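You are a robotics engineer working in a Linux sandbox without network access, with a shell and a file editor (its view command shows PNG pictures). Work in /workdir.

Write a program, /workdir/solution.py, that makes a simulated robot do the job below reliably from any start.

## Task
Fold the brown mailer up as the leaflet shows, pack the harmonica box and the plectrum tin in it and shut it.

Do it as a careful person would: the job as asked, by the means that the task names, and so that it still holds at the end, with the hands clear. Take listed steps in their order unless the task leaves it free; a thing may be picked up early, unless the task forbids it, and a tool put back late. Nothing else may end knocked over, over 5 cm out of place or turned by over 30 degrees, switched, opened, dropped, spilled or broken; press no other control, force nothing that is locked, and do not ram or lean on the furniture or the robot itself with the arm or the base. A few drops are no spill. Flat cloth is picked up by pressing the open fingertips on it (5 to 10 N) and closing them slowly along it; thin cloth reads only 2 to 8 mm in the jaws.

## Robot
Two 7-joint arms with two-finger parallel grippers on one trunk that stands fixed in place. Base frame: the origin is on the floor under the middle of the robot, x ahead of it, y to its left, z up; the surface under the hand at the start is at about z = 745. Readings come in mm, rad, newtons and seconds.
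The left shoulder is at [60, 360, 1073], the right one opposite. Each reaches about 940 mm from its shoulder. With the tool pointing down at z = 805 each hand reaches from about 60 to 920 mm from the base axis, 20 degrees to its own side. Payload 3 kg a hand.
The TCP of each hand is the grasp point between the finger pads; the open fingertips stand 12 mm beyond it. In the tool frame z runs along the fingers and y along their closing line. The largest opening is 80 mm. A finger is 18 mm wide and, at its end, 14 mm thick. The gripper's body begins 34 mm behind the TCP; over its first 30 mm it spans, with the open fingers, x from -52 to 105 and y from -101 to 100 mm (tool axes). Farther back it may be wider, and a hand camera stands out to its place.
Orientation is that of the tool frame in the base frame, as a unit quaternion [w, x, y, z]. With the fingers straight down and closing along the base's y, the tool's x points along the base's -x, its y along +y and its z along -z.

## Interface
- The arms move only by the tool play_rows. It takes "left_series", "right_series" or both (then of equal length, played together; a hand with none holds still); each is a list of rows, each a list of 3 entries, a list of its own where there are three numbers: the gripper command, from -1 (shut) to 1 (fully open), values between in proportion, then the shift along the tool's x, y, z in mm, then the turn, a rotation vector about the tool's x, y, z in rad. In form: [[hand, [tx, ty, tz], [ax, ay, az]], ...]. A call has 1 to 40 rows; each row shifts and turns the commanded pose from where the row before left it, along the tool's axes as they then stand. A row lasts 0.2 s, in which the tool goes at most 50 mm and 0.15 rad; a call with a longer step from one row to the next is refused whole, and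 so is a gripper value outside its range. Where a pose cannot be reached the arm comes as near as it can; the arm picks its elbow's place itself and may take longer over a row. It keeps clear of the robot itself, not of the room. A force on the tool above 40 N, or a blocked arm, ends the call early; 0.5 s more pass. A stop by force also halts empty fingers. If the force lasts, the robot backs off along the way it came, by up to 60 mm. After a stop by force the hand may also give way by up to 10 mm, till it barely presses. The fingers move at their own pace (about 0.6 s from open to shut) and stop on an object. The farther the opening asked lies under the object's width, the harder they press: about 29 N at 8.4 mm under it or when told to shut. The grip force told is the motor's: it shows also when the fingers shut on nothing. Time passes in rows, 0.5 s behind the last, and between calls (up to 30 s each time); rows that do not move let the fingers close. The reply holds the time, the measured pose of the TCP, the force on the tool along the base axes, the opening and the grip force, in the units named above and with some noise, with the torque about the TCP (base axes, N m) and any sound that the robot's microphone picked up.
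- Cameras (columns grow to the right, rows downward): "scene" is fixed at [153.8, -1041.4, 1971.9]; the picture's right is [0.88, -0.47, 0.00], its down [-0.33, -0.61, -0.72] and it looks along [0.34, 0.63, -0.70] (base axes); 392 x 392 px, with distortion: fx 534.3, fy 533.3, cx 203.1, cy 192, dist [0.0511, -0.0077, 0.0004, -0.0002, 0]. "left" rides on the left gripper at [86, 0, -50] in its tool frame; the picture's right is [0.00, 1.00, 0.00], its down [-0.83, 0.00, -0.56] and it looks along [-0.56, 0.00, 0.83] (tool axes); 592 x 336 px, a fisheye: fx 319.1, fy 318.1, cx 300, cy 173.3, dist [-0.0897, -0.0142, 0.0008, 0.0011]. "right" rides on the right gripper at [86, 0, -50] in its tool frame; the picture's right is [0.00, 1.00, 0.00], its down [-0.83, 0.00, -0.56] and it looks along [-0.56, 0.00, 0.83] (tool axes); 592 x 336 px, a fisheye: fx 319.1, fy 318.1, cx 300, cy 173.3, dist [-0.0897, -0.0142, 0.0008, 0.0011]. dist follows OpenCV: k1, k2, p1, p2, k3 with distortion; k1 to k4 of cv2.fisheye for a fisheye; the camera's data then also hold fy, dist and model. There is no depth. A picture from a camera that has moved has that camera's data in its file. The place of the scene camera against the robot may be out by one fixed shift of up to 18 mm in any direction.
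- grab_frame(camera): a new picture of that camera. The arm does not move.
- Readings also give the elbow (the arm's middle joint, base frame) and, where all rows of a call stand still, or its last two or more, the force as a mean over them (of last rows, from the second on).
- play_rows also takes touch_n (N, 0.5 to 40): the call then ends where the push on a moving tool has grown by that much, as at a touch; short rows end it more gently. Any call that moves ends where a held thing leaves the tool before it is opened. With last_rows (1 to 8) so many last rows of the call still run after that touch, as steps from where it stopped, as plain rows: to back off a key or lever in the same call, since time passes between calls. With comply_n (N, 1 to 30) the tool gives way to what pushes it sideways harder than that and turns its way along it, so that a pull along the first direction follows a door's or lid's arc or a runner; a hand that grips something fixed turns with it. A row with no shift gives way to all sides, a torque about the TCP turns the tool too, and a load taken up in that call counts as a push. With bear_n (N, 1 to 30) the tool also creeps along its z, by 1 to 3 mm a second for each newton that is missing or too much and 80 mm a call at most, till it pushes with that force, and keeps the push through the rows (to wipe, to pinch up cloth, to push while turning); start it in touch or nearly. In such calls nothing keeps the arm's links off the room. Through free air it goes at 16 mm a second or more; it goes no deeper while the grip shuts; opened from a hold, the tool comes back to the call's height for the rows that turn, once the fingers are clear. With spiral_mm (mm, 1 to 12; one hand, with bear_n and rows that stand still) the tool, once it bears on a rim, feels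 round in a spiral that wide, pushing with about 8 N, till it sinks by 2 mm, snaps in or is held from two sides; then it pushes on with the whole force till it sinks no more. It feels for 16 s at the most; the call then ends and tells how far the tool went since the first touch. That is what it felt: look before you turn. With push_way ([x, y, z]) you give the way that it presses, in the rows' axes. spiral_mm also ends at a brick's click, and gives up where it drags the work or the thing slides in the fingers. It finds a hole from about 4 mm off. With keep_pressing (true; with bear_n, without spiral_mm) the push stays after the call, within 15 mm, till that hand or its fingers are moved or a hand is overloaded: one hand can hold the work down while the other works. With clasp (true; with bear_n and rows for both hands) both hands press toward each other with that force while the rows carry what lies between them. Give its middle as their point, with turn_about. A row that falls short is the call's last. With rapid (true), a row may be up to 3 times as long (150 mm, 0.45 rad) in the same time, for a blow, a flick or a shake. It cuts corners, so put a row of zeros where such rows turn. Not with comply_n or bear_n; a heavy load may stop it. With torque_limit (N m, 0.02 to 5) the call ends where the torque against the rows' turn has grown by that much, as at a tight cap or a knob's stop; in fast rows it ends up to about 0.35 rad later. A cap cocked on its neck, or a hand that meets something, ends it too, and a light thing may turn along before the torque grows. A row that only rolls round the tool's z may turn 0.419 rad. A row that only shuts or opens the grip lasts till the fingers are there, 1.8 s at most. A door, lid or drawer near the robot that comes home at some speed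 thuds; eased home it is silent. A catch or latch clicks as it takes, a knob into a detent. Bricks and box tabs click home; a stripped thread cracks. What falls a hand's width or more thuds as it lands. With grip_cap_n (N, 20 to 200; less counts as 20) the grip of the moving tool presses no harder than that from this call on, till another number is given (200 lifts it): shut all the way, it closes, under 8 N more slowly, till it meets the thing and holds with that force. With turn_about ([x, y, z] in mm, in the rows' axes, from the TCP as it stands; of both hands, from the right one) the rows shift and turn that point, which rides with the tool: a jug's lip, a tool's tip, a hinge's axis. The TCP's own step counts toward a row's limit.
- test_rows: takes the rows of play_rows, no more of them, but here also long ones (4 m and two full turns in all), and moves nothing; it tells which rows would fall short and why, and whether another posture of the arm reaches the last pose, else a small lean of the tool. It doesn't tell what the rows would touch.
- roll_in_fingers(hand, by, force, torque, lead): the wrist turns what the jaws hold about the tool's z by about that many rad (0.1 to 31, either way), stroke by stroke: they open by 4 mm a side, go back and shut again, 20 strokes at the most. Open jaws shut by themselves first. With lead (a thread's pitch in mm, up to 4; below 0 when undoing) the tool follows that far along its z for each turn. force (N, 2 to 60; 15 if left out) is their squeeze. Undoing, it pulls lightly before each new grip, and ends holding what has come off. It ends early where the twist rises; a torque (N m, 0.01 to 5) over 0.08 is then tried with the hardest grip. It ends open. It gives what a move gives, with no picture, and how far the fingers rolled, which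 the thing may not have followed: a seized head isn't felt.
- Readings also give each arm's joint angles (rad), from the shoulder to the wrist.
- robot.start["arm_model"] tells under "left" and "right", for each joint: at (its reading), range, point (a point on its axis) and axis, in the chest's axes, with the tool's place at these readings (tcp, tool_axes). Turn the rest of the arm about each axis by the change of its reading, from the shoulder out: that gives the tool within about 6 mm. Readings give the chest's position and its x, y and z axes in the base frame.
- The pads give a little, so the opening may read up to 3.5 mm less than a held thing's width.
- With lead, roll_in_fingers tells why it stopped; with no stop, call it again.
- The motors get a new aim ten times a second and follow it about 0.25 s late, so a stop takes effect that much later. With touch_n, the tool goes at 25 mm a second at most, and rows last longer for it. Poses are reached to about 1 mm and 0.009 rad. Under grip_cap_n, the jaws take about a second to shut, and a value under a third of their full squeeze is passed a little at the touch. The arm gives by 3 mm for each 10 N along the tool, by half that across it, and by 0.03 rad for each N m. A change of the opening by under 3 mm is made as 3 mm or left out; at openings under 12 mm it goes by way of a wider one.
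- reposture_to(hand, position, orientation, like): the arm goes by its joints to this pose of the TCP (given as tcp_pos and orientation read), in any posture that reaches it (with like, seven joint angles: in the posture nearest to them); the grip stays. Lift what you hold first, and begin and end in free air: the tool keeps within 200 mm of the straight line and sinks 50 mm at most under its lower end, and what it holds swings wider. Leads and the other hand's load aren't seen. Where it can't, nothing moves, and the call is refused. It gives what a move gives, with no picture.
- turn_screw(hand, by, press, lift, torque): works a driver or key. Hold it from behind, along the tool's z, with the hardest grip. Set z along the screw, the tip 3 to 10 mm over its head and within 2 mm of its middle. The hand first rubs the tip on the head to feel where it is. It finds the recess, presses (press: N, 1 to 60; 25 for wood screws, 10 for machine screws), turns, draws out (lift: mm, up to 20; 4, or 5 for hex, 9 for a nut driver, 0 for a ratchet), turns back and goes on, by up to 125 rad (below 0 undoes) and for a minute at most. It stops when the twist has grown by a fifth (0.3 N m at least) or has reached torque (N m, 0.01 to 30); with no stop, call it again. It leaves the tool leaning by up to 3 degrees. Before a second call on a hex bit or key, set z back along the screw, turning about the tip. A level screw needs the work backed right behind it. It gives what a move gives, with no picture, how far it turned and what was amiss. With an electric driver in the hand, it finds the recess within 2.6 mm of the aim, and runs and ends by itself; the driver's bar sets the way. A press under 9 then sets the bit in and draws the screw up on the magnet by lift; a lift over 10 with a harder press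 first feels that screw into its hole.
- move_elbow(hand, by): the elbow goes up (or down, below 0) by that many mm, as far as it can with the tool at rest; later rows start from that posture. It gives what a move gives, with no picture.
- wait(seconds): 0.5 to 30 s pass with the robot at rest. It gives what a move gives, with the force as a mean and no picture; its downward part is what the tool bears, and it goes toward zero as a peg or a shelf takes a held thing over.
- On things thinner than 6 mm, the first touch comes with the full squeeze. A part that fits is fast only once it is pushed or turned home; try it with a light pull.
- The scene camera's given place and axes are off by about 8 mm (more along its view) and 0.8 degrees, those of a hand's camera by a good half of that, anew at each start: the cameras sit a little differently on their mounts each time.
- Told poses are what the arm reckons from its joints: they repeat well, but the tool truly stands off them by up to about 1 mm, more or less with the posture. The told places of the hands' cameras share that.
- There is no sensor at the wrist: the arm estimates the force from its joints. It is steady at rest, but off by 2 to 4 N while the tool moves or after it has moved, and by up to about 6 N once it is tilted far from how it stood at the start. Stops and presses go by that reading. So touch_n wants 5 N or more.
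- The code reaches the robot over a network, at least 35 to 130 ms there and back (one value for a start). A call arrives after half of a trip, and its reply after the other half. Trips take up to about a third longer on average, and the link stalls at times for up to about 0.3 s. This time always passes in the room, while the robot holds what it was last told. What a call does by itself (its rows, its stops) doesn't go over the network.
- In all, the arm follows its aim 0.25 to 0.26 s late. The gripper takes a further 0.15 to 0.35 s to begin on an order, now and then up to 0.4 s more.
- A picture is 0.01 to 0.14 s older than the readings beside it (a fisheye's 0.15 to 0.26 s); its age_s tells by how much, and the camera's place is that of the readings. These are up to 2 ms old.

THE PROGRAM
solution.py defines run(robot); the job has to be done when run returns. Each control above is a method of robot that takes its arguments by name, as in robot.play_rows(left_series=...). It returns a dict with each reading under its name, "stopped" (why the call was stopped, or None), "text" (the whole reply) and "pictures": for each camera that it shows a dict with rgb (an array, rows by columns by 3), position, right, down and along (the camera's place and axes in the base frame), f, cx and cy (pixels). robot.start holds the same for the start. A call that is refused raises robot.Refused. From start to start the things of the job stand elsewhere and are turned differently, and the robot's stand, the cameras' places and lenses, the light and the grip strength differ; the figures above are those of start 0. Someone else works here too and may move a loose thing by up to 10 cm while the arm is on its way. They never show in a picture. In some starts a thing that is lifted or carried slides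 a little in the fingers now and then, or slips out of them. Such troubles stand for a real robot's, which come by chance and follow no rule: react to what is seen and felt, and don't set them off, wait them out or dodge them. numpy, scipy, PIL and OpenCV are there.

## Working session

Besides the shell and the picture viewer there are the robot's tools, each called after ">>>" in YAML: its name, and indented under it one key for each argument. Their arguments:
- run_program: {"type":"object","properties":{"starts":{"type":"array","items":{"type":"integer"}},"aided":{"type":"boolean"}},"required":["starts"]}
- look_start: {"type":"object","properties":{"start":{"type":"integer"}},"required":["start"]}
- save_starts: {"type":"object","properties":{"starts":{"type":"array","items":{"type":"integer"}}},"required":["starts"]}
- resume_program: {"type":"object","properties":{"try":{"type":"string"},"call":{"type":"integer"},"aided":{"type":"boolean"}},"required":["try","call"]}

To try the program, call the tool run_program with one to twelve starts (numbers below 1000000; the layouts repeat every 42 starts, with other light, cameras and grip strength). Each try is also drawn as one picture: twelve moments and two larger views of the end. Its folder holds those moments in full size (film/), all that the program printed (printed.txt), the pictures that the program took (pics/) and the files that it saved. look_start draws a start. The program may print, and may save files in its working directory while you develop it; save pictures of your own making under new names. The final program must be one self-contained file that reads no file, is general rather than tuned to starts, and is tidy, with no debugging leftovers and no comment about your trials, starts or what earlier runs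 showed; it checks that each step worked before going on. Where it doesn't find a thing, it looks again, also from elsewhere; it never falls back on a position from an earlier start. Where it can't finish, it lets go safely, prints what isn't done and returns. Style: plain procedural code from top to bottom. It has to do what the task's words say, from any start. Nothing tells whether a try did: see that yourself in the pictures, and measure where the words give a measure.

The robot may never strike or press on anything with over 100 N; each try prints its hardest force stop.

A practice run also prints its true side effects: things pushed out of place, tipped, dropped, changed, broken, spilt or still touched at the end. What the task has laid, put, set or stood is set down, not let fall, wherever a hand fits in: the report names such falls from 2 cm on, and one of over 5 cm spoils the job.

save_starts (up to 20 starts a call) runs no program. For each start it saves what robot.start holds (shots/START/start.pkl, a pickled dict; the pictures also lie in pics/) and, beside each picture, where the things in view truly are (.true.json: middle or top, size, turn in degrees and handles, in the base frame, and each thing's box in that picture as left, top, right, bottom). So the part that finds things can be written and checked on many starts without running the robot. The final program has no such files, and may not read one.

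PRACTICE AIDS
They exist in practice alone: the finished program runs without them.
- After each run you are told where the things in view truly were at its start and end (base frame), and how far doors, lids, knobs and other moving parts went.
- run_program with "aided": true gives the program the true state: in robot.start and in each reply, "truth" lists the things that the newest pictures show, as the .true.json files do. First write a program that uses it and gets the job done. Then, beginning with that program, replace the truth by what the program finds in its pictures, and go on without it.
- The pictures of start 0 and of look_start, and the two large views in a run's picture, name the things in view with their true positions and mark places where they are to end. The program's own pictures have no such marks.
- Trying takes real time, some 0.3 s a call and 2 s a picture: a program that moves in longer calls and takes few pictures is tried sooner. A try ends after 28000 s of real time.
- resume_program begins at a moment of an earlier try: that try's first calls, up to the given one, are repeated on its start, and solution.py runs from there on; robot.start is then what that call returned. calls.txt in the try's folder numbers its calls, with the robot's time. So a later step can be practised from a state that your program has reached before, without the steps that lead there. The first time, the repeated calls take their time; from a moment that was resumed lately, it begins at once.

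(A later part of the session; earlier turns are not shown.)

```bash
cd /workdir; cat p/5_pack.py; cat x/shim.py; cat mk
```

```text
# ---------------------------------------------------------------- packing and shutting

def look_inside(name):
    """Where an item lies in the box, as X, Y and its turn against the X axis, or None."""
    for place, axes in (((45, 0, 200), aim(0, -12)), ((-20, -30, 210), aim(-35, -15)), ((110, 10, 180), aim(10))):
        move(at(place, axes, jaw=80), rest=2)
        state = find_item(name, [shoot(worker())], 3)
        if state:
            S.items[name] = state
            x, y = local(state["x"], state["y"])
            return (x, y, wrap((state["yaw"] - S.yaw) * S.side, 180)) if abs(x) < 80 and abs(y) < 55 else None
    return None


def put_in(name, grip_height, way_down):
    """Fetch an item and let it go low in the box, until a look shows it there."""
    for _ in range(4):
        hold_top(S.side if local(S.items[name]["x"], S.items[name]["y"])[0] > 0 else -S.side)
        spot = parking_spot(name, zones(S.mailer), S.side) if cramped(name) else None
        move(at((200, 60, 230), aim(-40)))
        if spot:
            park(name, spot)
        pick(name, grip_height)
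        azimuth = wrap((S.items[name]["yaw"] - S.yaw) * S.side + 80, 180) - 80
        if carry([by(worker(), (0, 0, 40)), at((210, 20, 60), aim(azimuth / 2)), at((190, 0, 95), aim(0)),
                  at((0, 0, 95), aim(0))]) and carry(way_down(), 40):
            release(5)
            move([at((0, 0, 75), aim(0), speed=80), at((0, 0, 120), aim(0))])
        else:
            move(by(worker(), (0, 0, 60)))
        place = look_inside(name)
        if place:
            return place
    raise RuntimeError("the %s does not get into the box" % name)


def pack_tin():
    """Set the tin in the middle, the only place where the hand fits, and push it to the back wall."""
    place = put_in(TIN, 8, lambda: [at((0, 1, 60), aim(0), speed=100), at((0, 1, 22), aim(0))])
    axes, finger = aim(0, 0, -7), (0, -40 - FINGER, 12)
    for _ in range(3):
        x, y, turn = place
        if y > 23 and abs(turn) < 12:
            return
        x = np.clip(x, -30, 30)
        move([at((x, -35, 75), axes, finger, 80), at((x, -35, 30), axes, finger, speed=100),
              at((x, -35, 17), axes, finger, speed=40)], rest=1)
        move(at((x, 3, 15), axes, finger), speed=40, rest=1)
        move([at((x, -8, 18), axes, finger, speed=60), at((x, -8, 100), axes, finger)])
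        place = look_inside(TIN) or place
    raise RuntimeError("the tin leaves no room for the harmonica box")


def pack_harmonica():
    axes = aim(0, 0, -8)
    put_in(HARMONICA, 13, lambda: [at((0, -12, 60), axes, speed=100), at((0, -14, 42), axes), at((0, -16.5, 31.5), axes)])


# The lid's lean, the tuck flap's angle and the hand's lean.
LID_PATH = ((-55, 52, -5), (-40, 58, 3), (-25, 62, 10), (-10, 66, 15), (5, 70, 18), (18, 76, 15), (30, 84, 10),
            (40, 95, 0), (48, 107, -8), (54, 115, -12), (60, 117, -15), (66, 114, -15))


def on_lid(lid, tuck, lean, gap=0, speed=None):
    """Waypoint with the front finger on the tuck flap and, once the lid tips forward, the other on the lid."""
    c, s = cos_sin(lid)
    crease, top = np.array([0, 56.5 - 109.5 * s, 65 + 109.5 * c]), np.array([0, c, s])
    c, s = cos_sin(lid + tuck)
    along, outward, axes = np.array([0, -s, c]), np.array([0, c, s]), aim(0, 0, -lean)
    tilt = abs(axes[:, 1] @ outward) * FINGER / 2
    place = crease + 42 * along - axes[:, 1] * FINGER / 2 + outward * (1.5 + gap + tilt)
    jaw = np.interp(lid, [-25, 5], [20, 80]) if lid < 25 else min(80, (2.5 - top @ (place - crease)) / cos_sin(lid + lean)[0])
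    return at(place, axes, (0, jaw / 2, 12), jaw, speed)


def shut_lid():
    """Swing the lid over with the tuck flap bent in, so that it slips behind the front wall, and press it home."""
    S.mailer.update(front=90, back=89, tuck=53)
    hold_top(S.side)
    start = min(lid_angle(), 30) - 4
    stand_by(worker())
    behind = on_lid(start, 52, -5, 17)
    above = dict(behind, tcp=behind["tcp"] + [0, 0, 50])
    move([at((150, 80, 240), aim(-20), jaw=behind["jaw"]), above], rest=3)
    move(behind, rest=1)
    free = load(worker())
    swung = move([on_lid(*entry) for entry in LID_PATH if entry[0] > start], speed=80, rest=1, may_stop=True)
    require(swung and load(worker()) - free < 11, "the tuck flap does not get behind the front wall")
    jaw = S.jaw[worker()]
    reach = (120.5 - jaw * cos_sin(15)[0]) / cos_sin(70)[1]

    def pressing(lid, further=0, speed=25):
        c, s = cos_sin(lid)
        place = (0, 56.5 - (reach + further) * s + 1.5 * c, 65 + (reach + further) * c + 1.5 * s)
        return at(place, aim(0, 0, 15), (0, -jaw / 2, 12), speed=speed)

    move([pressing(68, 3, 30), pressing(75, speed=40), pressing(83), pressing(90), pressing(92)], rest=2)
    move([pressing(88, speed=10), pressing(80, speed=20), by(worker(), (0, -5, 70)), at((200, -10, 200), aim(-30))])
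    let_go_of_top()
    S.mailer["tuck"] = 88


# ---------------------------------------------------------------- the job

def fold_end_walls():
    lay_out()
    fold(start_back_wall, "back", 22, 10, {"tip": (0, 30)})
    S.mailer["tip"] = 0
    fold(fold_front_wall, "front", 61, 45, {"tip": (0, 30)})
    if not S.holding:
        hold_flap()
    S.mailer["tip"] = 0
    fold(fold_back_wall, "back", 72, 55)


def fold_ears():
    for side in (1, -1):
        if side != S.side:
            S.side = side
            hold_flap()
            lift_off_flap()
        fold(fold_back_ear, near("back ear"), 85, 35, {"back": (45, 90)})
        fold(fold_front_ear, near("front ear"), 85, 30, {"front": (35, 80)})


def fold_side_walls():
    S.side = 1
    hold_leaning_front()
    lift_off_flap()
    straighten_walls()
    S.mailer.update(front=91, back=84)
    look({"back": (55, 95)})
    fold_side_wall()
    let_go_of_front()
    hold_upright_front(-63.5, 12)
    fold_side_wall()


def fold_lid_flaps():
    fold(fold_wing, "left wing", 92, 70)
    let_go_of_front()
    hold_upright_front(-25, 0)                      # near the middle, the hand keeps clear of the folded wing
    fold(fold_wing, "right wing", 92, 70)
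    let_go_of_front()
    fold(fold_tuck, "lid", -54, 35)


def shut():
    fold(shut_lid, "lid", 90, 80, {"lid": (-75, 95), "tuck": (50, 90)})


def let_go():
    """Set down what is carried and take both hands up and clear."""
    put_down()
    S.holding = False
    back_off()


STEPS = ((survey, "finding the things"), (fold_end_walls, "folding the front and back walls up"),
         (fold_ears, "folding the ears in"), (fold_side_walls, "folding the side walls"),
         (fold_lid_flaps, "folding the lid's flaps"), (pack_tin, "packing the plectrum tin"),
         (pack_harmonica, "packing the harmonica box"), (shut, "shutting the mailer"))


def run(robot):
    begin(robot)
    for done, (step, _) in enumerate(STEPS):
        try:
            step()
        except (RuntimeError, robot.Refused) as trouble:
            print("Stopped: %s. Not done: %s." % (trouble, "; ".join(what for _, what in STEPS[done:])))
            let_go()
            return
    print("The mailer is folded, packed and shut.")


# ================================================================ DEV SHIM
import pickle, re, base64, zlib, traceback, time
np.set_printoptions(suppress=True, precision=1, linewidth=200)
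D = SimpleNamespace(T={}, calls=0, views=[], old={}, states={}, rec=[], depth=0, fresh=set())
def print(*a):
    with open('log.txt', 'a') as f: f.write(' '.join(str(x) for x in a) + '\n')
LONG = {'front': 'front wall', 'back': 'back wall', 'lid': 'lid', 'tuck': 'tuck flap'}
SHORT = {'front': 'F', 'back': 'B', 'lid': 'L', 'tuck': 'T'}
for _s in HANDS:
    for _a, _b, _c in (('front ear', 'front ear', 'fe'), ('back ear', 'back ear', 'be'), ('wing', 'lid wing', 'w'), ('outer', 'outer wall', 'o'), ('top', 'wall top', 't'), ('inner', 'inner wall', 'i')):
        LONG[_s + ' ' + _a] = _s + ' ' + _b; SHORT[_s + ' ' + _a] = _s[0] + _c
def d_truth(r):
    for t in r.get('truth') or []: D.T[t['name'].replace('brown mailer ', '')] = t
    D.fresh = {t['name'].replace('brown mailer ', '') for t in r.get('truth') or []} or D.fresh
def d_state(name='brown mailer'):
    if name not in D.T: return None
    t = D.T[name]; s = dict(x=t['centre'][0], y=t['centre'][1], yaw=t['yaw'])
    if name == 'brown mailer':
        s.update({k: D.T[v]['now'] for k, v in LONG.items() if v in D.T}, tip=t['tilt'] if t['tilt'] > 8 else 0)
        if s['tip']: s['x'], s['y'] = placed(s, (0, -56.5 * (1 - cos_sin(s['tip'])[0])))
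    return s
def d_diff(s, t, per=360):
    if s is None or t is None: return 'None'
    e = rz(t['yaw'])[:2, :2].T @ [s['x'] - t['x'], s['y'] - t['y']]
    return '%.1f,%.1f,%.1f' % (*e, wrap(s['yaw'] - t['yaw'], per))
def d_status(tag):
    s = '%d %.0fs %s%s' % (D.calls, S.reading['time_s'], '  ' * D.depth, tag)
    for h in HANDS:
        F = S.axes.T @ S.reading[h + '_wrist_force']; e = S.axes.T @ (measured(h)['tcp'] - S.aimed[h]['tcp']); w = opening(h); bits = ''
        if np.linalg.norm(F) > 6: bits += ' F%d,%d,%d' % tuple(np.round(F))
        if np.linalg.norm(e) > 3: bits += ' e%d,%d,%d' % tuple(np.round(e))
        if abs(w - S.jaw[h]) > 1.5: bits += ' w%.1f' % w
        if bits: s += ' |' + h[0] + bits
    t = d_state()
    if t:
        ch = ['%s=%.0f' % (SHORT[k], t[k]) for k in SHORT if k in t and abs(t[k] - D.old.get(k, 0)) > 2.5]
        for k in SHORT:
            if k in t and abs(t[k] - D.old.get(k, 0)) > 2.5: D.old[k] = t[k]
        if ch: s += ' > ' + ' '.join(ch)
        m = D.T['brown mailer']; c = S.axes.T @ (np.array(m['centre']) - S.origin) - [0, 0, 1]; dy = wrap(m['yaw'] - S.yaw)
        if hasattr(S, 'place') and (np.abs(c).max() > 2.5 or abs(dy) > 1.5 or m['tilt'] > 2): s += ' M%d,%d,%d y%d t%d' % (*np.round(c), dy, m['tilt'])
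    return s
class DRobot:
    def __init__(s, robot): s.r = robot; s.start = robot.start; s.Refused = robot.Refused; d_truth(robot.start)
    def __getattr__(s, name):
        def call(**k):
            D.calls += 1; r = getattr(s.r, name)(**k); d_truth(r)
            if name != 'grab_frame':
                extra = [re.sub(r'out of reach, approached as far as the arm can|the arm would|\(1 is at the shoulder.*?\)|\(the readings are.*', '', l)[:110] for l in r['text'].split('\n') if l and not l.startswith(('left_', 'right_', 'chest', 'time_s', 'left joints', 'right joints', 'stops so far'))]
                if extra: print('   !! call', D.calls, extra)
            return r
        return call
def d_wrap(name, after=None, quiet=False):
    f = globals()[name]
    def g(*a, **k):
        D.depth += not quiet
        try: out = f(*a, **k)
        finally: D.depth -= not quiet
        if after: out = after(out, *a, **k)
        if not quiet: print(d_status(name + ('-' if S.side < 0 else '') + (' ' + a[0][:4] if a and isinstance(a[0], str) else '')))
        return out
    globals()[name] = g
def d_shot(view, hand):
    D.views.append(dict(call=D.calls, hand=hand, pic={k: v for k, v in view.items() if k not in ('chroma', 'masks')}, truth=dict(D.T), fresh=set(D.fresh), belief=dict(getattr(S, 'mailer', {})), items=dict(S.items), mount=dict(S.mount), green=dict(S.green), side=S.side))
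    return view
def d_track(ok, views, changed):
    t = d_state(); D.views[-1]['changed'] = changed; D.views[-1]['n'] = len(views)
    if t:
        off = ['%s %.0f/%.0f' % (SHORT.get(k, k), S.mailer.get(k, 0), t[k]) for k in list(SHORT) + ['tip'] if k in t and (k in changed or abs(S.mailer.get(k, 0) - t[k]) > 7) and (k == 'tip' or LONG[k] in D.fresh)]
        print('      seen', 'ok' if ok else 'LOST', '%.2f' % D.missed, d_diff(S.mailer, t), '; '.join(off))
        if USE_TRUTH:
            if not ok or max(abs(float(v)) for v in d_diff(S.mailer, t).split(',')) > 3.5: S.mailer.update(x=t['x'], y=t['y'], yaw=t['yaw'])
            S.mailer.update({k: v for k, v in t.items() if k in LONG and LONG[k] in D.fresh and abs(S.mailer.get(k, 0) - v) > 7}); return True
    else: print('      seen', ok, '%.2f' % D.missed, {SHORT.get(k, k): round(v) for k, v in S.mailer.items() if k in changed or k in ('x', 'y', 'yaw')})
    return ok
def d_item(s, name, views, z=0):
    if len(views) == 1 or s is None: print('      item', name[:4], d_diff(s, d_state(name), 180), 'true', D.T.get(name, {}).get('centre'), D.T.get(name, {}).get('tilt'))
    return s
def d_blank(s, views, *a):
    print('      blank', s and np.round(list(s.values())), d_diff(s, d_state())); return s
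def d_move(ok, *a, **k):
    for h in HANDS:
        if distance(measured(h), S.aimed[h])[1] > 0.05: print('   ~~ turn', D.calls, h, '%.3f' % distance(measured(h), S.aimed[h])[1])
    if VERBOSE and any(f.name in VERBOSE for f in traceback.extract_stack()[-5:]): print(d_status('.'))
    D.rec.append(dict(call=D.calls, T=dict(D.T), r={k: v for k, v in S.reading.items() if k.startswith(('left', 'right', 'time'))}))
    return ok
def d_tab(tag):
    h = worker(); m = D.T['brown mailer']; Q = rz(m['yaw']); p = measured(h); tip = Q.T @ (p['tcp'] + 12 * p['axes'][:, 2] - [*m['centre'][:2], 745])
    o, t, i = [D.T[h + ' ' + k]['now'] for k in ('outer wall', 'wall top', 'inner wall')]
    A = np.radians([o, o + t, o + t + i]); L = np.array([63.5, 6.5, 64.2])
    print('   %d %-12s' % (D.calls, tag), 'z %.1f Fz %.0f' % (tip[2], S.reading[h + '_wrist_force'][2]), 'w', opening(h), 'gf %.0f' % S.reading[h + '_gripper_force'], 'o %.0f t %.0f i %.0f tab %.1f,%.1f' % (o, t, i, 88 + L @ np.cos(A), 1.5 + L @ np.sin(A)), 'B %.0f' % D.T['back wall']['now'])
_press_wall = press_wall
def press_wall(*stages):
    for st in stages:
        _press_wall(st)
        if D.T and st[0] < 22: d_tab(str(st))
_flatten_top = flatten_top
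def flatten_top(*a):
    _flatten_top(*a)
    if D.T: d_tab('flat')
def d_survey(out):
    print('      edge %.0f place' % S.edge, [int(v) for v in S.place.values()], d_diff(S.mailer, d_state())); return out
def d_push(out, start, end, corners):
    print('      push to', np.round(list(end.values())), corners); return out
def d_fit(out, *a):
    D.missed = out[1]; return out
d_wrap('fit', d_fit, True); d_wrap('shoot', d_shot, True); d_wrap('track', d_track, True); d_wrap('find_item', d_item, True); d_wrap('find_blank', d_blank, True); d_wrap('move', d_move, True)
_move = move
def move(work=None, hold=None, speed=200, rest=0, **k):
    if isinstance(work, list) and not hold and traceback.extract_stack()[-2].name in VERBOSE and len(work) > 5:
        return all([_move(work[i:i + 2], None, speed, 0, **k) for i in range(0, len(work), 2)])
    return _move(work, hold, speed, rest, **k)
d_wrap('survey', d_survey); d_wrap('push_blank', d_push, True)
for _n in ('pick park carry start_back_wall fold_front_wall fold_back_wall fold_back_ear fold_front_ear hold_flap hold_leaning_front hold_upright_front straighten_walls '
           'raise_side_wall roll_inner_wall latch_inner_wall fold_wing let_go_of_front hold_top fold_tuck shut_lid back_off seek leave_card').split(): d_wrap(_n)
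def run(robot):
    begin(DRobot(robot)); first = 0
    if RESUME:
        st = pickle.loads(zlib.decompress(base64.b64decode(RESUME))); first = st.pop('step'); D.calls = st.pop('calls'); D.T = {**st.pop('T'), **D.T}; vars(S).update(st)
    try:
        for i, (step, what) in enumerate(STEPS):
            if i < first: continue
            D.states[i] = dict({k: v for k, v in vars(S).items() if k not in ('robot', 'reading')}, step=i, calls=D.calls, T=dict(D.T)); D.states[i] = pickle.loads(pickle.dumps(D.states[i]))
            if i >= LAST: break
            print('#### step', i, step.__name__, 'from call', D.calls); globals()[step.__name__]()
        else:
            print('DONE')
            if D.T: S.robot.grab_frame(camera='scene'); D.old = {}; print(d_status('end'), [np.round(S.axes.T @ (np.array(D.T[k]['centre']) - S.origin)) for k in SIZES if k in D.T])
    except (RuntimeError, robot.Refused) as trouble:
        print(d_status('FAILED %s' % trouble)); print(' < '.join('%s:%d' % (f.name, f.lineno) for f in traceback.extract_tb(trouble.__traceback__)[::-1] if f.name != 'g'))
    except Exception:
        print('CRASH', traceback.format_exc())
    finally:
        pickle.dump(D.views, open('views.pkl', 'wb')); pickle.dump(D.states, open('states.pkl', 'wb')); pickle.dump(D.rec, open('rec.pkl', 'wb'))
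def d_adopt(call, frame=None, jaw=None):
    D.calls = call; S.aimed = {h: measured(h) for h in HANDS}; S.jaw = {h: opening(h) for h in HANDS}; S.jaw.update(jaw or {})
    S.robot.grab_frame(camera='scene'); S.mailer = d_state(); set_frame(*(frame or (S.mailer['x'], S.mailer['y'], S.mailer['yaw'])))
    for k in SIZES: S.items[k] = d_state(k) or S.items[k]
def d_rel(tag, panel='front wall', h='right'):
    S.robot.grab_frame(camera=h); m = measured(h); t = D.T[panel]
    print(d_status(tag), 'w%.1f' % opening(h), m['axes'].T @ (np.array(t['centre']) - m['tcp']), t['now'])
#!/usr/bin/env python3
"""mk [final] [truth] [last=N] [resume=RUN:STEP] [verbose=f,g] [extra=file]: build solution.py"""
import sys,glob,pickle,base64,zlib,ast
o=dict((a.split('=')+[1])[:2] for a in sys.argv[1:])
src=''.join(open(f).read() for f in sorted(glob.glob('/workdir/p/[0-9]_*.py')))
if 'final' not in o:
    res=None
    if 'resume' in o:
        r,s=o['resume'].split(':'); d=glob.glob('/workdir/runs/*%s*'%r)[-1]; st=pickle.load(open(d+'/states.pkl','rb'))[int(s)]
        print('resume',d.split('/')[-1],'call',st['calls']); res=base64.b64encode(zlib.compress(pickle.dumps(st)))
    src+='\nUSE_TRUTH=%r; LAST=%d; VERBOSE=%r; RESUME=%r\n'%('truth' in o,int(o.get('last',99)),str(o.get('verbose','')).split(',') if 'verbose' in o else [],res)
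    if 'extra' in o: src+=open(o['extra']).read()
    src+=open('/workdir/x/shim.py').read()
ast.parse(src); open('/workdir/solution.py','w').write(src)
```

```bash
cd /workdir; cat p/2_sight.py
```

```text
# ---------------------------------------------------------------- the shapes of the things

def rectangle(x0, x1, y0, y1):
    return [(x0, y0), (x1, y0), (x1, y1), (x0, y1)]


def mailer_panels():
    """The flat blank: each panel's parent, a point and the axis of its crease, and its outline."""
    ear = [(85, 59.5), (136, 59.5), (136, 101), (112, 116), (85, 116)]
    wing = [(77, 122), (95, 127), (112, 142), (130, 168), (130, 203), (77, 222)]
    tuck = [(-72, 229.5), (72, 229.5), (72, 270), (66, 280), (56, 286), (-56, 286), (-66, 280), (-72, 270)]
    panels = {
        "floor": (None, None, None, rectangle(-88, 88, -56.5, 56.5)),
        "front": ("floor", (0, -56.5, 0), (-1, 0, 0), rectangle(-85, 85, -119, -56.5)),
        "back": ("floor", (0, 56.5, 0), (1, 0, 0), rectangle(-85, 85, 56.5, 120)),
        "lid": ("back", (0, 120, 0), (1, 0, 0), rectangle(-77, 77, 120, 229.5)),
        "tuck": ("lid", (0, 229.5, 0), (1, 0, 0), tuck),
    }
    for side, sign in (("right ", 1), ("left ", -1)):
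        for name, parent, crease, outline in (
                ("front ear", "front", 85, [(x, -y) for x, y in ear]),
                ("back ear", "back", 85, ear),
                ("wing", "lid", 77, wing),
                ("outer", "floor", 88, rectangle(88, 151.5, -58, 58)),
                ("top", side + "outer", 151.5, rectangle(151.5, 158, -53, 53)),
                ("inner", side + "top", 158, [(158, -53), (218.3, -50), (218.3, 50), (158, 53)])):
            panels[side + name] = (parent, (sign * crease, 0, 0), (0, -sign, 0),
                                   [(sign * x, y) for x, y in outline])
    return panels


def face(corners):
    """The edges of a convex face, repeated to make eight."""
    corners = np.array(corners, float)
    return np.resize(np.stack([corners, np.roll(corners, -1, 0)], 1), (8, 2, 3))


def slab(length, width, top):
    foot = rectangle(-length / 2, length / 2, -width / 2, width / 2)
    sides = [face([(*a, 0), (*b, 0), (*b, top), (*a, top)]) for a, b in zip(foot, foot[1:] + foot[:1])]
    return np.array(sides + [face([(*corner, top) for corner in foot])])


PANELS = mailer_panels()
PANEL_FACES = {name: np.array([face([(x, y, z) for x, y in panel[3]]) for z in (-1.5, 1.5)])
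               for name, panel in PANELS.items()}
TIN, HARMONICA = "plectrum tin", "harmonica box"
SIZES = {TIN: (79, 51, 19), HARMONICA: (105, 34, 22)}
ITEM_FACES = {name: slab(*size) for name, size in SIZES.items()}


def faces_of(name, state):
    """The faces of a thing in the base frame.

    The mailer's state holds the angle of each crease, an item's the height where its colour begins.
    """
    if name in SIZES:
        lowest = min(state.get("foot", 0), SIZES[name][2] - 1)
        faces = np.maximum(ITEM_FACES[name], [-np.inf, -np.inf, lowest]) + [0, 0, state.get("z", 0)]
    else:
        tipped = rx(-state.get("tip", 0))
        poses = {"floor": (tipped, [0, 56.5, 1.5] - tipped @ [0, 56.5, 0])}
        for panel, (parent, point, axis, _) in PANELS.items():
            if parent:
                axes, origin = poses[parent]
                folded = axes @ spin(axis, state.get(panel, 0))
                poses[panel] = (folded, origin + (axes - folded) @ point)
        faces = np.concatenate([PANEL_FACES[panel] @ axes.T + origin for panel, (axes, origin) in poses.items()])
    return faces @ rz(state["yaw"]).T + [state["x"], state["y"], TABLE]


# ---------------------------------------------------------------- pictures

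# Colours as (log red/green, log green/blue) against the table's own, and how far they may stray.
# Folded, the card has deeper colours in its own shade; they are too like the floor's to search for the blank by.
COLOURS = {"table": ([(0, 0)], 0.08), "blank": ([(0.33, 0.16), (0.37, 0.21)], 0.10),
           "mailer": ([(0.33, 0.16), (0.38, 0.25), (0.42, 0.34)], 0.10),
           TIN: ([(0.98, 0.12)], 0.33), HARMONICA: ([(-0.11, -0.38)], 0.15)}
CELL = 4
GRID = np.stack(np.meshgrid(np.arange(160, 1080, CELL), np.arange(-720, 720, CELL), indexing="ij"), -1)


def tints(rgb):
    """Each pixel's colour as log ratios, and whether it is bright enough to tell."""
    logs = np.log(cv2.GaussianBlur(rgb, (0, 0), 0.8) + 4)
    return logs[..., :2] - logs[..., 1:], logs.mean(2) > 3


def table_tint(rgb):
    """The commonest greenish colour of a picture."""
    chroma, lit = tints(rgb)
    greenish = chroma[lit & (chroma[..., 0] < 0)]
    tint = np.percentile(greenish, [30, 50], axis=0).diagonal()
    for radius in (0.15, 0.1, 0.06, 0.06):
        tint = np.median(greenish[np.linalg.norm(greenish - tint, axis=1) < radius], 0)
    return tint


def make_view(hand, picture):
    """A picture with its colours sorted. A camera's first picture tells how it shows the table."""
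    rgb = picture["rgb"].astype(np.float32)
    if hand not in S.green:
        S.green[hand] = table_tint(rgb)
    ratios = np.exp(S.green[hand] + COLOURS["blank"][0][0] - 0.03)
    for channel, full, most in ((1, 248, 290), (0, 235, 380)):  # where bright card fills a channel, the next one tells
        likely = np.clip(rgb[..., channel + 1] * ratios[channel], rgb[..., channel], most)
        rgb[..., channel] = np.where(rgb[..., channel] > full, likely, rgb[..., channel])
    chroma, lit = tints(rgb)
    chroma = chroma - S.green[hand]
    rows, columns = np.indices(lit.shape)
    lit &= (rows < picture["cy"] + 75) | (abs(abs(columns - picture["cx"]) - 145) > 65)        # not the open fingers
    masks = {name: lit & (np.linalg.norm(chroma[:, :, None] - colours, axis=3).min(2) < radius)
             for name, (colours, radius) in COLOURS.items()}
    masks[TIN] = filled(masks[TIN]) & ~masks["table"]           # glare can whiten all of its lid but the rim
    return dict(picture, hand=hand, chroma=chroma, masks=masks)


def shoot(hand):
    return make_view(hand, S.robot.grab_frame(camera=hand)["pictures"][hand])


def camera(view, mount=None):
    """The place and axes of a view's camera, corrected for how it sits on its mount."""
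    mount = S.mount[view["hand"]] if mount is None else mount
    axes = np.column_stack([view["right"], view["down"], view["along"]])
    return view["position"] + axes @ mount[:3], axes @ rx(mount[3]) @ ry(mount[4]) @ rz(mount[5])


def fisheye(view, angle):
    return angle * np.polyval([*view["dist"][3::-1], 1], angle ** 2)


def pixels_of(view, points):
    eye, axes = camera(view)
    x, y, z = np.moveaxis((points - eye) @ axes, -1, 0)
    radius = np.hypot(x, y) + 1e-9
    scale = fisheye(view, np.minimum(np.arctan2(radius, z), 1.35)) / radius
    return x * scale * view["f"] + view["cx"], y * scale * view["fy"] + view["cy"]


def rays_of(view, pixels):
    """Unit rays through (column, row) pixels, in the camera's axes."""
    flat = (pixels - [view["cx"], view["cy"]]) / [view["f"], view["fy"]]
    radius = np.linalg.norm(flat, axis=1) + 1e-9
    angles = np.linspace(0, 1.35, 200)
    angle = np.interp(radius, fisheye(view, angles), angles)
    return np.column_stack([flat * (np.sin(angle) / radius)[:, None], np.cos(angle)])


def plan_view(views, name, height, grid=GRID):
    """The cells of a grid in which a view shows the colour at that height."""
    points = np.dstack([grid, np.full(grid.shape[:2], TABLE + height)])
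    seen = np.zeros(grid.shape[:2], bool)
    for view in views:
        columns, rows = np.float32(pixels_of(view, points))
        seen |= cv2.remap(view["masks"][name].astype(np.uint8), columns, rows, cv2.INTER_NEAREST) > 0
    return seen


def grow(mask, cells):
    return cv2.dilate(mask.astype(np.uint8), cv2.getStructuringElement(cv2.MORPH_ELLIPSE, (2 * cells + 1,) * 2)) > 0


def shrink(mask, cells):
    return ~grow(~mask, cells)


def filled(mask):
    """Each patch of a mask filled out to its convex hull."""
    hulls = np.zeros(mask.shape, np.uint8)
    for outline in cv2.findContours(grow(mask, 2).astype(np.uint8), cv2.RETR_EXTERNAL, cv2.CHAIN_APPROX_SIMPLE)[0]:
        cv2.fillConvexPoly(hulls, cv2.convexHull(outline), 1)
    return shrink(hulls > 0, 2)


def blobs(mask):
    """The connected parts of a mask, largest first."""
    count, labels, stats, _ = cv2.connectedComponentsWithStats(mask.astype(np.uint8))
    return [labels == 1 + i for i in np.argsort(-stats[1:count, cv2.CC_STAT_AREA])[:4]]


def on_table(view, mask):
    """The parts of a mask that border on the table, as far as the table lies behind them."""
    eye, axes = camera(view)
    rays = rays_of(view, np.argwhere(mask)[:, ::-1]) @ axes.T
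    places = eye[:2] + rays[:, :2] * (eye[2] - TABLE) / np.maximum(-rays[:, 2:], 0.01)
    cells = np.clip((places - GRID[0, 0]) / CELL, 0, np.array(S.top.shape) - 1).astype(int)
    mask[mask] = shrink(S.top, 3)[tuple(cells.T)]
    labels = cv2.connectedComponents(grow(mask, 2).astype(np.uint8))[1]
    return mask & np.isin(labels, labels[grow(view["masks"]["table"], 2)])


def samples(view, name, centre, reach):
    """Rays near a place that meet the thing (+1), its outline (0) or the ground about it (-1)."""
    colour = np.array(COLOURS[name][0][0])
    score = view["chroma"] @ colour / (colour @ colour) - 0.55
    thing = shrink(view["masks"][name], 1)
    ground = shrink(view["masks"]["table"] | view["masks"]["mailer"] & (name in SIZES), 1)
    if name == "mailer":
        thing = on_table(view, thing)
    border = grow(thing, 4) & grow(ground, 4)
    outline = []
    for down, right in ((0, 1), (1, 0)):
        after = np.roll(score, (-down, -right), (0, 1))
        rows, columns = np.nonzero(border & (score * after < 0))
        part = score[rows, columns] / (score - after)[rows, columns]
        outline.append(np.column_stack([columns + right * part, rows + down * part]))
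    eye, axes = camera(view)
    toward = (np.array([*centre, TABLE + 10]) - eye) @ axes
    groups = []
    for pixels, most in ((np.argwhere(thing)[:, ::-1], 150), (np.vstack(outline), 450), (np.argwhere(ground)[:, ::-1], 300)):
        rays = rays_of(view, pixels)
        rays = rays[np.linalg.norm(np.cross(rays, toward), axis=1) < reach]
        groups.append(np.random.default_rng(0).permutation(rays)[:most])
    return view, np.vstack(groups), np.repeat([1, 0, -1], [len(rays) for rays in groups])


def misfits(faces, sampled, mounts=None):
    """By how many pixels each sample disagrees with the silhouette of the faces."""
    errors = []
    for view, rays, labels in sampled:
        eye, axes = camera(view, mounts[view["hand"]] if mounts else None)
        edges = (faces - eye) @ axes
        normals = np.cross(edges[:, :, 0], edges[:, :, 1])
        inward = np.where(np.sum(normals[:, 0] * edges.mean((1, 2)), 1) < 0, -1, 1)
        normals *= inward[:, None, None] / np.linalg.norm(normals, axis=2, keepdims=True)
        outside = -(normals @ rays.T).min(1).max(0) * view["f"]
        errors.append(np.where(labels == 0, outside, np.maximum(labels * outside, 0)))
    return np.concatenate(errors)


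def badness(errors, scale):
    return np.mean(errors ** 2 / (errors ** 2 + scale ** 2))


def solve(errors_at, start, spread, scales):
    """Robust least squares from coarse to fine, drawn toward the start by its spread."""
    values, prior = start.copy(), np.diag(1 / spread ** 2)
    for scale in scales:
        errors = errors_at(values)
        slopes = np.array([errors_at(values + step) - errors for step in 0.05 * np.eye(len(values))]) / 0.05
        weighted = slopes / (2 * scale * (1 + (errors / scale) ** 2)) ** 2
        values -= np.linalg.solve(weighted @ slopes.T + prior, weighted @ errors + prior @ (values - start))
    return values


def fit(name, guess, spread, sampled, coarse=15):
    """The state near a guess that suits the samples best, and the share of its outline that they miss."""
    def errors_at(values):
        return misfits(faces_of(name, {**guess, **dict(zip(spread, values))}), sampled)

    values = solve(errors_at, np.array([guess.get(key, 0) for key in spread], float),
                   np.array(list(spread.values()), float), np.geomspace(coarse, 1.2, 12))
    errors, labels = errors_at(values), np.concatenate([labels for _, _, labels in sampled])
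    wrong = np.sum(np.abs(errors[labels >= 0]) > 3) + np.sum(errors[labels < 0] > 3)
    return {**guess, **dict(zip(spread, values))}, wrong / max(np.sum(labels >= 0), 1) + (np.sum(labels == 0) < 25)


def best_fit(name, guesses, spread, sampled):
    """Fit from the likeliest of many guesses."""
    ranked = sorted(guesses, key=lambda guess: badness(misfits(faces_of(name, guess), sampled), 12))
    return min((fit(name, guess, spread, sampled) for guess in ranked[:6]), key=lambda result: result[1])


def find_item(name, views, z=0):
    """The state of the tin or the harmonica box, or None if the views do not show it."""
    length, width, height = SIZES[name]
    found = []
    for blob in blobs(shrink(grow(plan_view(views, name, z + height) & S.top, 6), 7)):
        x, y = GRID[blob].mean(0)
        if 0.15 < blob.sum() * CELL ** 2 / (length * width) < 2.5:
            guesses = [dict(x=x, y=y, z=z, yaw=yaw, foot=12) for yaw in range(0, 180, 30)]
            sampled = [samples(view, name, (x, y), 85) for view in views]
            found.append(best_fit(name, guesses, dict(x=30, y=30, yaw=30, foot=5), sampled))
    state, missed = min(found, key=lambda result: result[1], default=(None, 1))
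    return state if missed < 0.4 else None


def find_blank(views, most_missed=0.25):
    """The state of the flat blank, or None if the views do not show it."""
    for blob in blobs(shrink(plan_view(views, "blank", 3), 2))[:1]:
        middle = GRID[blob].mean(0)
        guesses = []
        for yaw in range(-180, 180, 10):
            x, y = middle - rz(yaw)[:2, 1] * 55
            guesses.append(dict(x=x, y=y, yaw=yaw))
        sampled = [samples(view, "blank", middle, 270) for view in views]
        state, missed = best_fit("mailer", guesses, dict(x=40, y=40, yaw=15), sampled)
        if missed < most_missed:
            return state
    return None


def calibrate(views, blank):
    """Work out how each camera sits on its hand from views of the blank taken from different sides."""
    sampled = [samples(view, "blank", (blank["x"], blank["y"]), 300) for view in views]

    def errors_at(values):
        return misfits(faces_of("mailer", dict(zip(("x", "y", "yaw"), values))), sampled,
                       dict(left=values[3:9], right=values[9:]))

    values = solve(errors_at, np.r_[blank["x"], blank["y"], blank["yaw"], np.zeros(12)],
                   np.r_[20, 20, 5, [4, 4, 4, 0.5, 0.5, 0.5] * 2], np.geomspace(10, 0.8, 14))
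    S.mount = dict(left=values[3:9], right=values[9:])
    return dict(zip(("x", "y", "yaw"), values))


def track(views, changed):
    """Bring the mailer's state up to date. `changed` gives the range of each angle that is in doubt."""
    spread = {**dict.fromkeys(list(PANELS)[1:], 4), **dict.fromkeys(changed, 12), "x": 8, "y": 8, "yaw": 3}
    sampled = [samples(view, "mailer", (S.mailer["x"], S.mailer["y"]), 330) for view in views]

    def refined(state):
        for coarse in (8, 3):
            for key, (low, high) in changed.items():
                options = [{**state, key: angle} for angle in np.arange(low, high + 1, 5.0)]
                state = min(options, key=lambda option: badness(misfits(faces_of("mailer", option), sampled), 6)
                            + 4e-5 * abs(option[key] - S.mailer.get(key, 0)))
            state, missed = fit("mailer", state, spread, sampled, coarse)
        return state, missed

    state, missed = refined(S.mailer)
    if missed > 0.1:
        shifts = range(-100, 101, 25)
        guesses = [{**S.mailer, "x": S.mailer["x"] + x, "y": S.mailer["y"] + y, "yaw": S.mailer["yaw"] + yaw}
                   for x in shifts for y in shifts for yaw in (-15, 0, 15)]
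        moved, _ = best_fit("mailer", guesses, dict(x=30, y=30, yaw=15), sampled)
        state, missed = min((state, missed), refined(moved), key=lambda result: result[1])
    if missed < 0.2:
        S.mailer = state
    return missed < 0.2
```

```bash
cd /workdir; cat p/3_layout.py
```

```text
# ---------------------------------------------------------------- the table and what lies on it

# Where the hands and the blank pass low over the table during the work (X, X, Y, Y).
WORK_ZONES = ((-335, 335, -150, 130), (-375, 375, -45, 45), (-150, 150, 0, 295), (0, 235, 0, 260))
OVERHANG = 78               # the floor's middle lies this far from the table's edge when the front wall overhangs
NEAREST = 460               # nearer to the robot, the arms are too cramped to fold
SHOULDER = (60, 360)
REACH = 790                 # from the shoulder, with the fingers down
EDGE_BLUR = 3               # by this much the table's colour ends short of its edge
CORNER = (137.5, 58)        # the corner between an ear and a side wall


def cover(polygons):
    """The cells of the grid under convex polygons, given by points in the base frame."""
    mask = np.zeros(GRID.shape[:2], np.uint8)
    for points in polygons:
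        cells = (np.reshape(points, (-1, np.shape(points)[-1]))[:, :2] - GRID[0, 0]) / CELL
        cv2.fillConvexPoly(mask, cv2.convexHull(np.round(cells[:, ::-1]).astype(np.int32)), 1)
    return mask > 0


def placed(state, points):
    """Points of a thing's own frame in the base frame."""
    return np.array(points, float) @ rz(state["yaw"])[:2, :2].T + [state["x"], state["y"]]


def zones(state):
    return cover(placed(state, rectangle(*zone)) for zone in WORK_ZONES)


def footprint(name):
    return cover(faces_of(name, S.mailer if name == "mailer" else S.items[name]))


def shoot_both(place, axes):
    point = at(place, axes, jaw=80)
    move(point, mirrored(point), rest=2)
    for hand in HANDS:
        settle(hand)
    return [shoot(hand) for hand in HANDS]


def update_items(views):
    for name in SIZES:
        state = find_item(name, views)
        if state:
            S.items[name] = state


def survey():
    """Find the blank and the items, map the table, and choose the place to work at."""
    views = []
    for x, y in ((500, 0), (560, 130), (560, -130)):
        set_frame(x, y, -90)
        views += shoot_both((170, -70, 370), aim(-100, -6)) + shoot_both((230, 60, 300), aim(5))
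        blank = find_blank(views, 0.55)
        if blank:
            S.mailer = calibrate(views, blank)
            green = plan_view(views, "table", 0)
            S.top = cover([GRID[green & blobs(shrink(green | footprint("mailer"), 1))[0]]])
            update_items(views)
            if len(S.items) == len(SIZES):
                break
    else:
        raise RuntimeError("the mailer, the tin or the harmonica box is not to be seen")
    strip = np.stack(np.meshgrid(np.arange(200, 600), np.arange(-250, 251, 10), indexing="ij"), -1)
    on_table = plan_view(views[2:4], "table", 0, strip)
    S.edge = np.percentile(strip[on_table.argmax(0), 0, 0][on_table.any(0)], 30) - EDGE_BLUR
    loose = grow(footprint("mailer"), 3) | grow(footprint(TIN) | footprint(HARMONICA), 9)
    S.clutter = grow(shrink(shrink(S.top, 2) & ~green & ~loose, 1), 1)

    def drawback(place):
        off_table = cover([placed(place, rectangle(-300, 300, 0, 130))]) & ~S.top
        return ((grow(zones(place), 2) & S.clutter).sum() + off_table.sum() / 5
                + abs(place["y"]) / 20 + abs(place["x"] - 480) / 20)

    S.place = min((dict(x=max(S.edge + depth, NEAREST), y=y, yaw=-90)
                   for depth in range(90, 171, 10) for y in range(-100, 101, 10)), key=drawback)


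def look_at_blank():
    """Look at the flat blank and the items with both hands."""
    for x, y, height in ((S.mailer["x"], S.mailer["y"], 300), (520, 0, 380)):
        set_frame(np.clip(x, 440, 600), np.clip(y, -120, 120), -90)
        point = at((190, -30, height), aim(-30))
        reposture(worker(), point, ELBOW_UP)
        reposture(holder(), mirrored(point), ELBOW_UP)
        views = shoot_both((190, -30, height), aim(-30))
        update_items(views)
        blank = find_blank(views)
        if blank:
            S.mailer = blank
            return
    raise RuntimeError("the flat mailer is not to be seen")


# ---------------------------------------------------------------- picking up and setting down

def side_of(state):
    return 1 if state["y"] < S.place["y"] else -1


def in_reach(state, side):
    return np.hypot(state["x"] - SHOULDER[0], state["y"] + side * SHOULDER[1]) < REACH


def cramped(name):
    """Whether the item lies too far away for an upright hand, or too near a big thing."""
    item = S.items[name]
    body = cover([placed(item, rectangle(-29, 29, -101, 101))])
    return not in_reach(item, side_of(item)) or (body & grow(shrink(S.clutter, 10), 10)).any()


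def over_item(state, height, lean=0, **options):
    """Waypoint above an item with the jaws across it. A leaning hand takes it by its near end."""
    azimuth = wrap((state["yaw"] - S.yaw) * S.side + 80, 180) - 80
    x, y = local(state["x"], state["y"]) + 1.5 * lean * np.array(cos_sin(azimuth))
    return at((x, y, height), aim(azimuth, lean), **options)


def has_item(name):
    return 15 < opening(worker()) < SIZES[name][1] + 8


def seek(name):
    """Look for an item from high above with the worker, at one place after another."""
    for x, y in ((260, 40), (200, 180), (150, -60)):
        move(at((x, y, 330), aim(-50), jaw=80), rest=2)
        state = find_item(name, [shoot(worker())])
        if state:
            return state
    raise RuntimeError("the %s is not to be seen" % name)


def pick(name, height, lean=0):
    """Take an item with the worker's fingertips at a height, after a last look from right above it."""
    hand = worker()
    for _ in range(6):
        was = S.items[name]
        move(over_item(was, 130, lean, jaw=80), rest=2)
        settle(hand)
        state = S.items[name] = find_item(name, [shoot(hand)]) or seek(name)
        if np.hypot(state["x"] - was["x"], state["y"] - was["y"]) > 20:
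            continue
        move([over_item(state, 90, lean), over_item(state, 36, lean)], rest=1)
        if move(over_item(state, height, lean), speed=25, touch_n=8, may_stop=True):
            move(by(hand, jaw=0), rest=6, may_stop=True)
            if has_item(name):
                S.carried = name
                return
        move(by(hand, jaw=80), rest=3)
        move(by(hand, (0, 0, 90)))
    raise RuntimeError("the %s cannot be picked up" % name)


def carry(path, speed=150):
    """Move the carried item. Returns whether it is still in the hand."""
    arrived = move(path, speed=speed, rest=1, may_stop=True)
    if not arrived:
        move(by(worker()), rest=4, may_stop=True)
    if has_item(S.carried):
        return arrived or move(path[-1], speed=speed, rest=1)
    S.carried = None
    move(by(worker(), (0, 0, 60), jaw=80))
    return False


def release(gap):
    move(by(worker(), jaw=min(80, opening(worker()) + gap)), rest=4)
    S.carried = None


def put_down():
    """Set down whatever is carried, right where the hand is."""
    if S.carried:
        move(by(worker(), (0, 0, TABLE + 19 - measured(worker())["tcp"][2])), speed=25, touch_n=6, may_stop=True)
        release(6)


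def parking_spot(name, avoid, side):
    """The free spot on one side of the work place that lies nearest to the item, or None."""
    length, width, _ = SIZES[name]
    item = S.items[name]
    taken = avoid | ~grow(S.top, 2) | footprint("mailer") | grow(footprint(TIN if name == HARMONICA else HARMONICA), 8)
    own = np.ones((int(width + 24) // CELL | 1, int(length + 24) // CELL | 1), np.uint8)
    hand = np.ones((170 // CELL | 1, 80 // CELL | 1), np.uint8)
    free = (cv2.dilate(taken.astype(np.uint8), own) | cv2.dilate(S.clutter.astype(np.uint8), own)
            | cv2.dilate(S.clutter.astype(np.uint8), hand)) == 0
    ahead, aside = np.moveaxis(GRID - [S.place["x"], S.place["y"]], -1, 0)
    free &= (ahead < 300) & (-side * aside > 200) & (-side * aside < 340)
    distance = np.linalg.norm(GRID - [item["x"], item["y"]], axis=2) + ahead
    return dict(zip("xy", GRID[free][distance[free].argmin()]), yaw=-90) if free.any() else None


def park(name, spot):
    """Carry an item low over the table to a spot and set it down there."""
    lean = 15 if cramped(name) else 0
    pick(name, 9, lean)
    if carry([by(worker(), (0, -2 * lean, 36)), over_item(spot, 45, lean), over_item(spot, 22, lean)]):
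        move(over_item(spot, 8, lean), speed=20, touch_n=6, may_stop=True)
        release(25)
        S.items[name] = spot
        move(by(worker(), (0, 0, 100)))


# ---------------------------------------------------------------- laying the blank straight

def between(start, end, part):
    return dict(x=start["x"] + part * (end["x"] - start["x"]), y=start["y"] + part * (end["y"] - start["y"]),
                yaw=start["yaw"] + part * wrap(end["yaw"] - start["yaw"]))


def swept(start, end):
    """The cells that the blank and the pushing fingers pass over."""
    states = [between(start, end, part) for part in np.linspace(0, 1, 9)]
    fingers = rectangle(-175, 175, -85, 85)
    return cover([*(placed(state, fingers) for state in states),
                  *(polygon for state in states for polygon in faces_of("mailer", state)[::2])])


def stroke_toward(start, goal):
    """As much of the way to the goal as two fingers in corners of the blank can push it at once.

    Returns the end state and, for the right and the left wall, whether the finger stands behind it
    (+1) or before it (-1).
    """
    turn = np.clip(wrap(goal["yaw"] - start["yaw"]), -50, 50)
    in_line = (24 - np.sign(turn) * start["yaw"]) % 180     # after this turn the arms would cross
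    if in_line > 10:
        turn = np.clip(turn, -in_line - 6, in_line + 6)
    axes = rz(start["yaw"] + turn / 2)[:2, :2]
    shift = axes.T @ [goal["x"] - start["x"], goal["y"] - start["y"]]
    swing = 150 * np.radians(abs(turn))
    if abs(turn) > 15 or abs(shift[1]) < swing and abs(shift[0]) < 1.3 * abs(turn):
        shift *= min(1, 1.3 * abs(turn) / (np.linalg.norm(shift) + 1e-9))
        corners = (-1, 1) if turn > 0 else (1, -1)
    elif shift[1] > abs(shift[0]):
        shift, corners = np.array([np.clip(shift[0], -shift[1] / 2, shift[1] / 2), max(shift[1], swing)]), (-1, -1)
    else:
        shift, corners = np.array([shift[0], min(shift[1], -swing)]), (1, 1)
    x, y = axes @ shift
    return dict(x=start["x"] + x, y=start["y"] + y, yaw=start["yaw"] + turn), corners


def plan_strokes(state):
    """The strokes that take the blank to the table's edge, with its front wall toward the robot."""
    goal = dict(S.place, x=S.edge + OVERHANG)
    turning = dict(S.place, x=S.edge + 165, y=np.clip(S.place["y"], -60, 60))
    strokes = []
    while len(strokes) < 8:
        turn = abs(wrap(goal["yaw"] - state["yaw"]))
        if turn < 2.5 and abs(state["x"] - goal["x"]) < 4 and abs(state["y"] - goal["y"]) < 15:
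            break
        end, corners = stroke_toward(state, turning if turn > 15 else goal)
        far = np.hypot(state["x"] - turning["x"], state["y"] - turning["y"]) > 25
        if turn > 15 and far and (grow(swept(state, end), 2) & S.clutter).any():
            end, corners = stroke_toward(state, dict(turning, yaw=state["yaw"]))
        strokes.append((state, end, corners))
        state = end
    return strokes


def push_blank(start, end, corners):
    """Set a shut hand on the table in each of two corners of the blank and push it along."""
    middle = between(start, end, 0.5)
    walls = sorted((1, -1), key=lambda wall: placed(middle, (wall * 150, corners[wall < 0] * 67))[1])
    axes = aim(180 - 90 * round(middle["yaw"] / 90))
    aside, along = CORNER + abs(axes @ (8.8, FINGER, 0))[:2]

    def fingers(state, gap, heights, speed=None):
        set_frame(state["x"], state["y"], state["yaw"])
        return [at((wall * (aside + max(gap - 1, 0)), corners[wall < 0] * (along + gap), height),
                   axes, jaw=0, speed=speed) for wall, height in zip(walls, heights)]

    def apart(state):
        """Raised hands, on their own sides of the table and not too near the shoulders."""
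        right, left = fingers(state, 8, (70, 70))
        spread = np.array([0, max(0, 300 - left["tcp"][1] + right["tcp"][1]) / 2, 0])
        return [dict(point, tcp=np.maximum(point["tcp"] + shift, [390, -np.inf, 0]))
                for point, shift in ((right, -spread), (left, spread))]

    def go(*pairs, **options):
        move([pair[0] for pair in pairs], [pair[1] for pair in pairs], **options)

    go(apart(start), fingers(start, 8, (35, 35)), fingers(start, 8, (7, 7), 80), rest=1)
    go(fingers(start, 8, (-1.5, -1.5), 6), rest=1, may_stop=True)
    felt = [measured(hand)["tcp"][2] - FINGERTIPS[2] - TABLE for hand in (worker(), holder())]
    heights = [height + 1.3 if height > -0.8 else 1.7 for height in felt]      # beyond the table's edge, nothing is felt
    if max(felt) < 1.8:
        parts = np.linspace(0, 1, 2 + int(abs(end["yaw"] - start["yaw"]) / 6))
        go(fingers(start, 8, heights, 20), fingers(start, 1, heights, 30),
           *[fingers(between(start, end, part), 0, heights, 50) for part in parts],
           fingers(end, 0.1, heights, 0.5), fingers(end, 7, (3, 3), 40))
        start = end
    go(fingers(start, 8, (40, 40)), apart(start))


def clear_the_way(strokes):
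    """Set an item aside that lies where the work needs room. Returns whether there was one."""
    needed = zones(S.place if strokes else dict(S.place, y=S.mailer["y"]))
    passed = [swept(start, end) for start, end, _ in strokes]
    ever, next_up = np.any([needed, *passed], 0), [*passed, needed][0]
    for name in SIZES:
        own = side_of(S.items[name])
        sides = (own, -own) if in_reach(S.items[name], -own) else (own,)
        for avoid, side in ((avoid, side) for avoid in (ever, next_up) for side in sides):
            in_the_way = (footprint(name) & avoid).any() or avoid is ever and cramped(name)
            spot = parking_spot(name, avoid, side) if in_the_way else None
            if spot:
                S.side = side
                move(hold=at((-430, -60, 300), aim(-150)))
                park(name, spot)
                stand_by(worker())
                return True
    return False


def lay_out():
    """Clear the items out of the way and push the blank to the table's edge."""
    for attempt in range(16):
        strokes = plan_strokes(S.mailer)
        try:
            if attempt < 10 and clear_the_way(strokes):
                S.side = 1
            elif strokes:
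                push_blank(*strokes[0])
            else:
                set_frame(S.mailer["x"], S.mailer["y"], S.mailer["yaw"])
                return
        except RuntimeError as trouble:
            print("Trouble while laying out: %s" % trouble)
            put_down()
            S.side = 1
            for hand in HANDS:
                move_hand(hand, by(hand, (0, 0, max(0, TABLE + 120 - S.aimed[hand]["tcp"][2]))), speed=80, may_stop=True)
        look_at_blank()
    raise RuntimeError("the blank cannot be laid straight")
```

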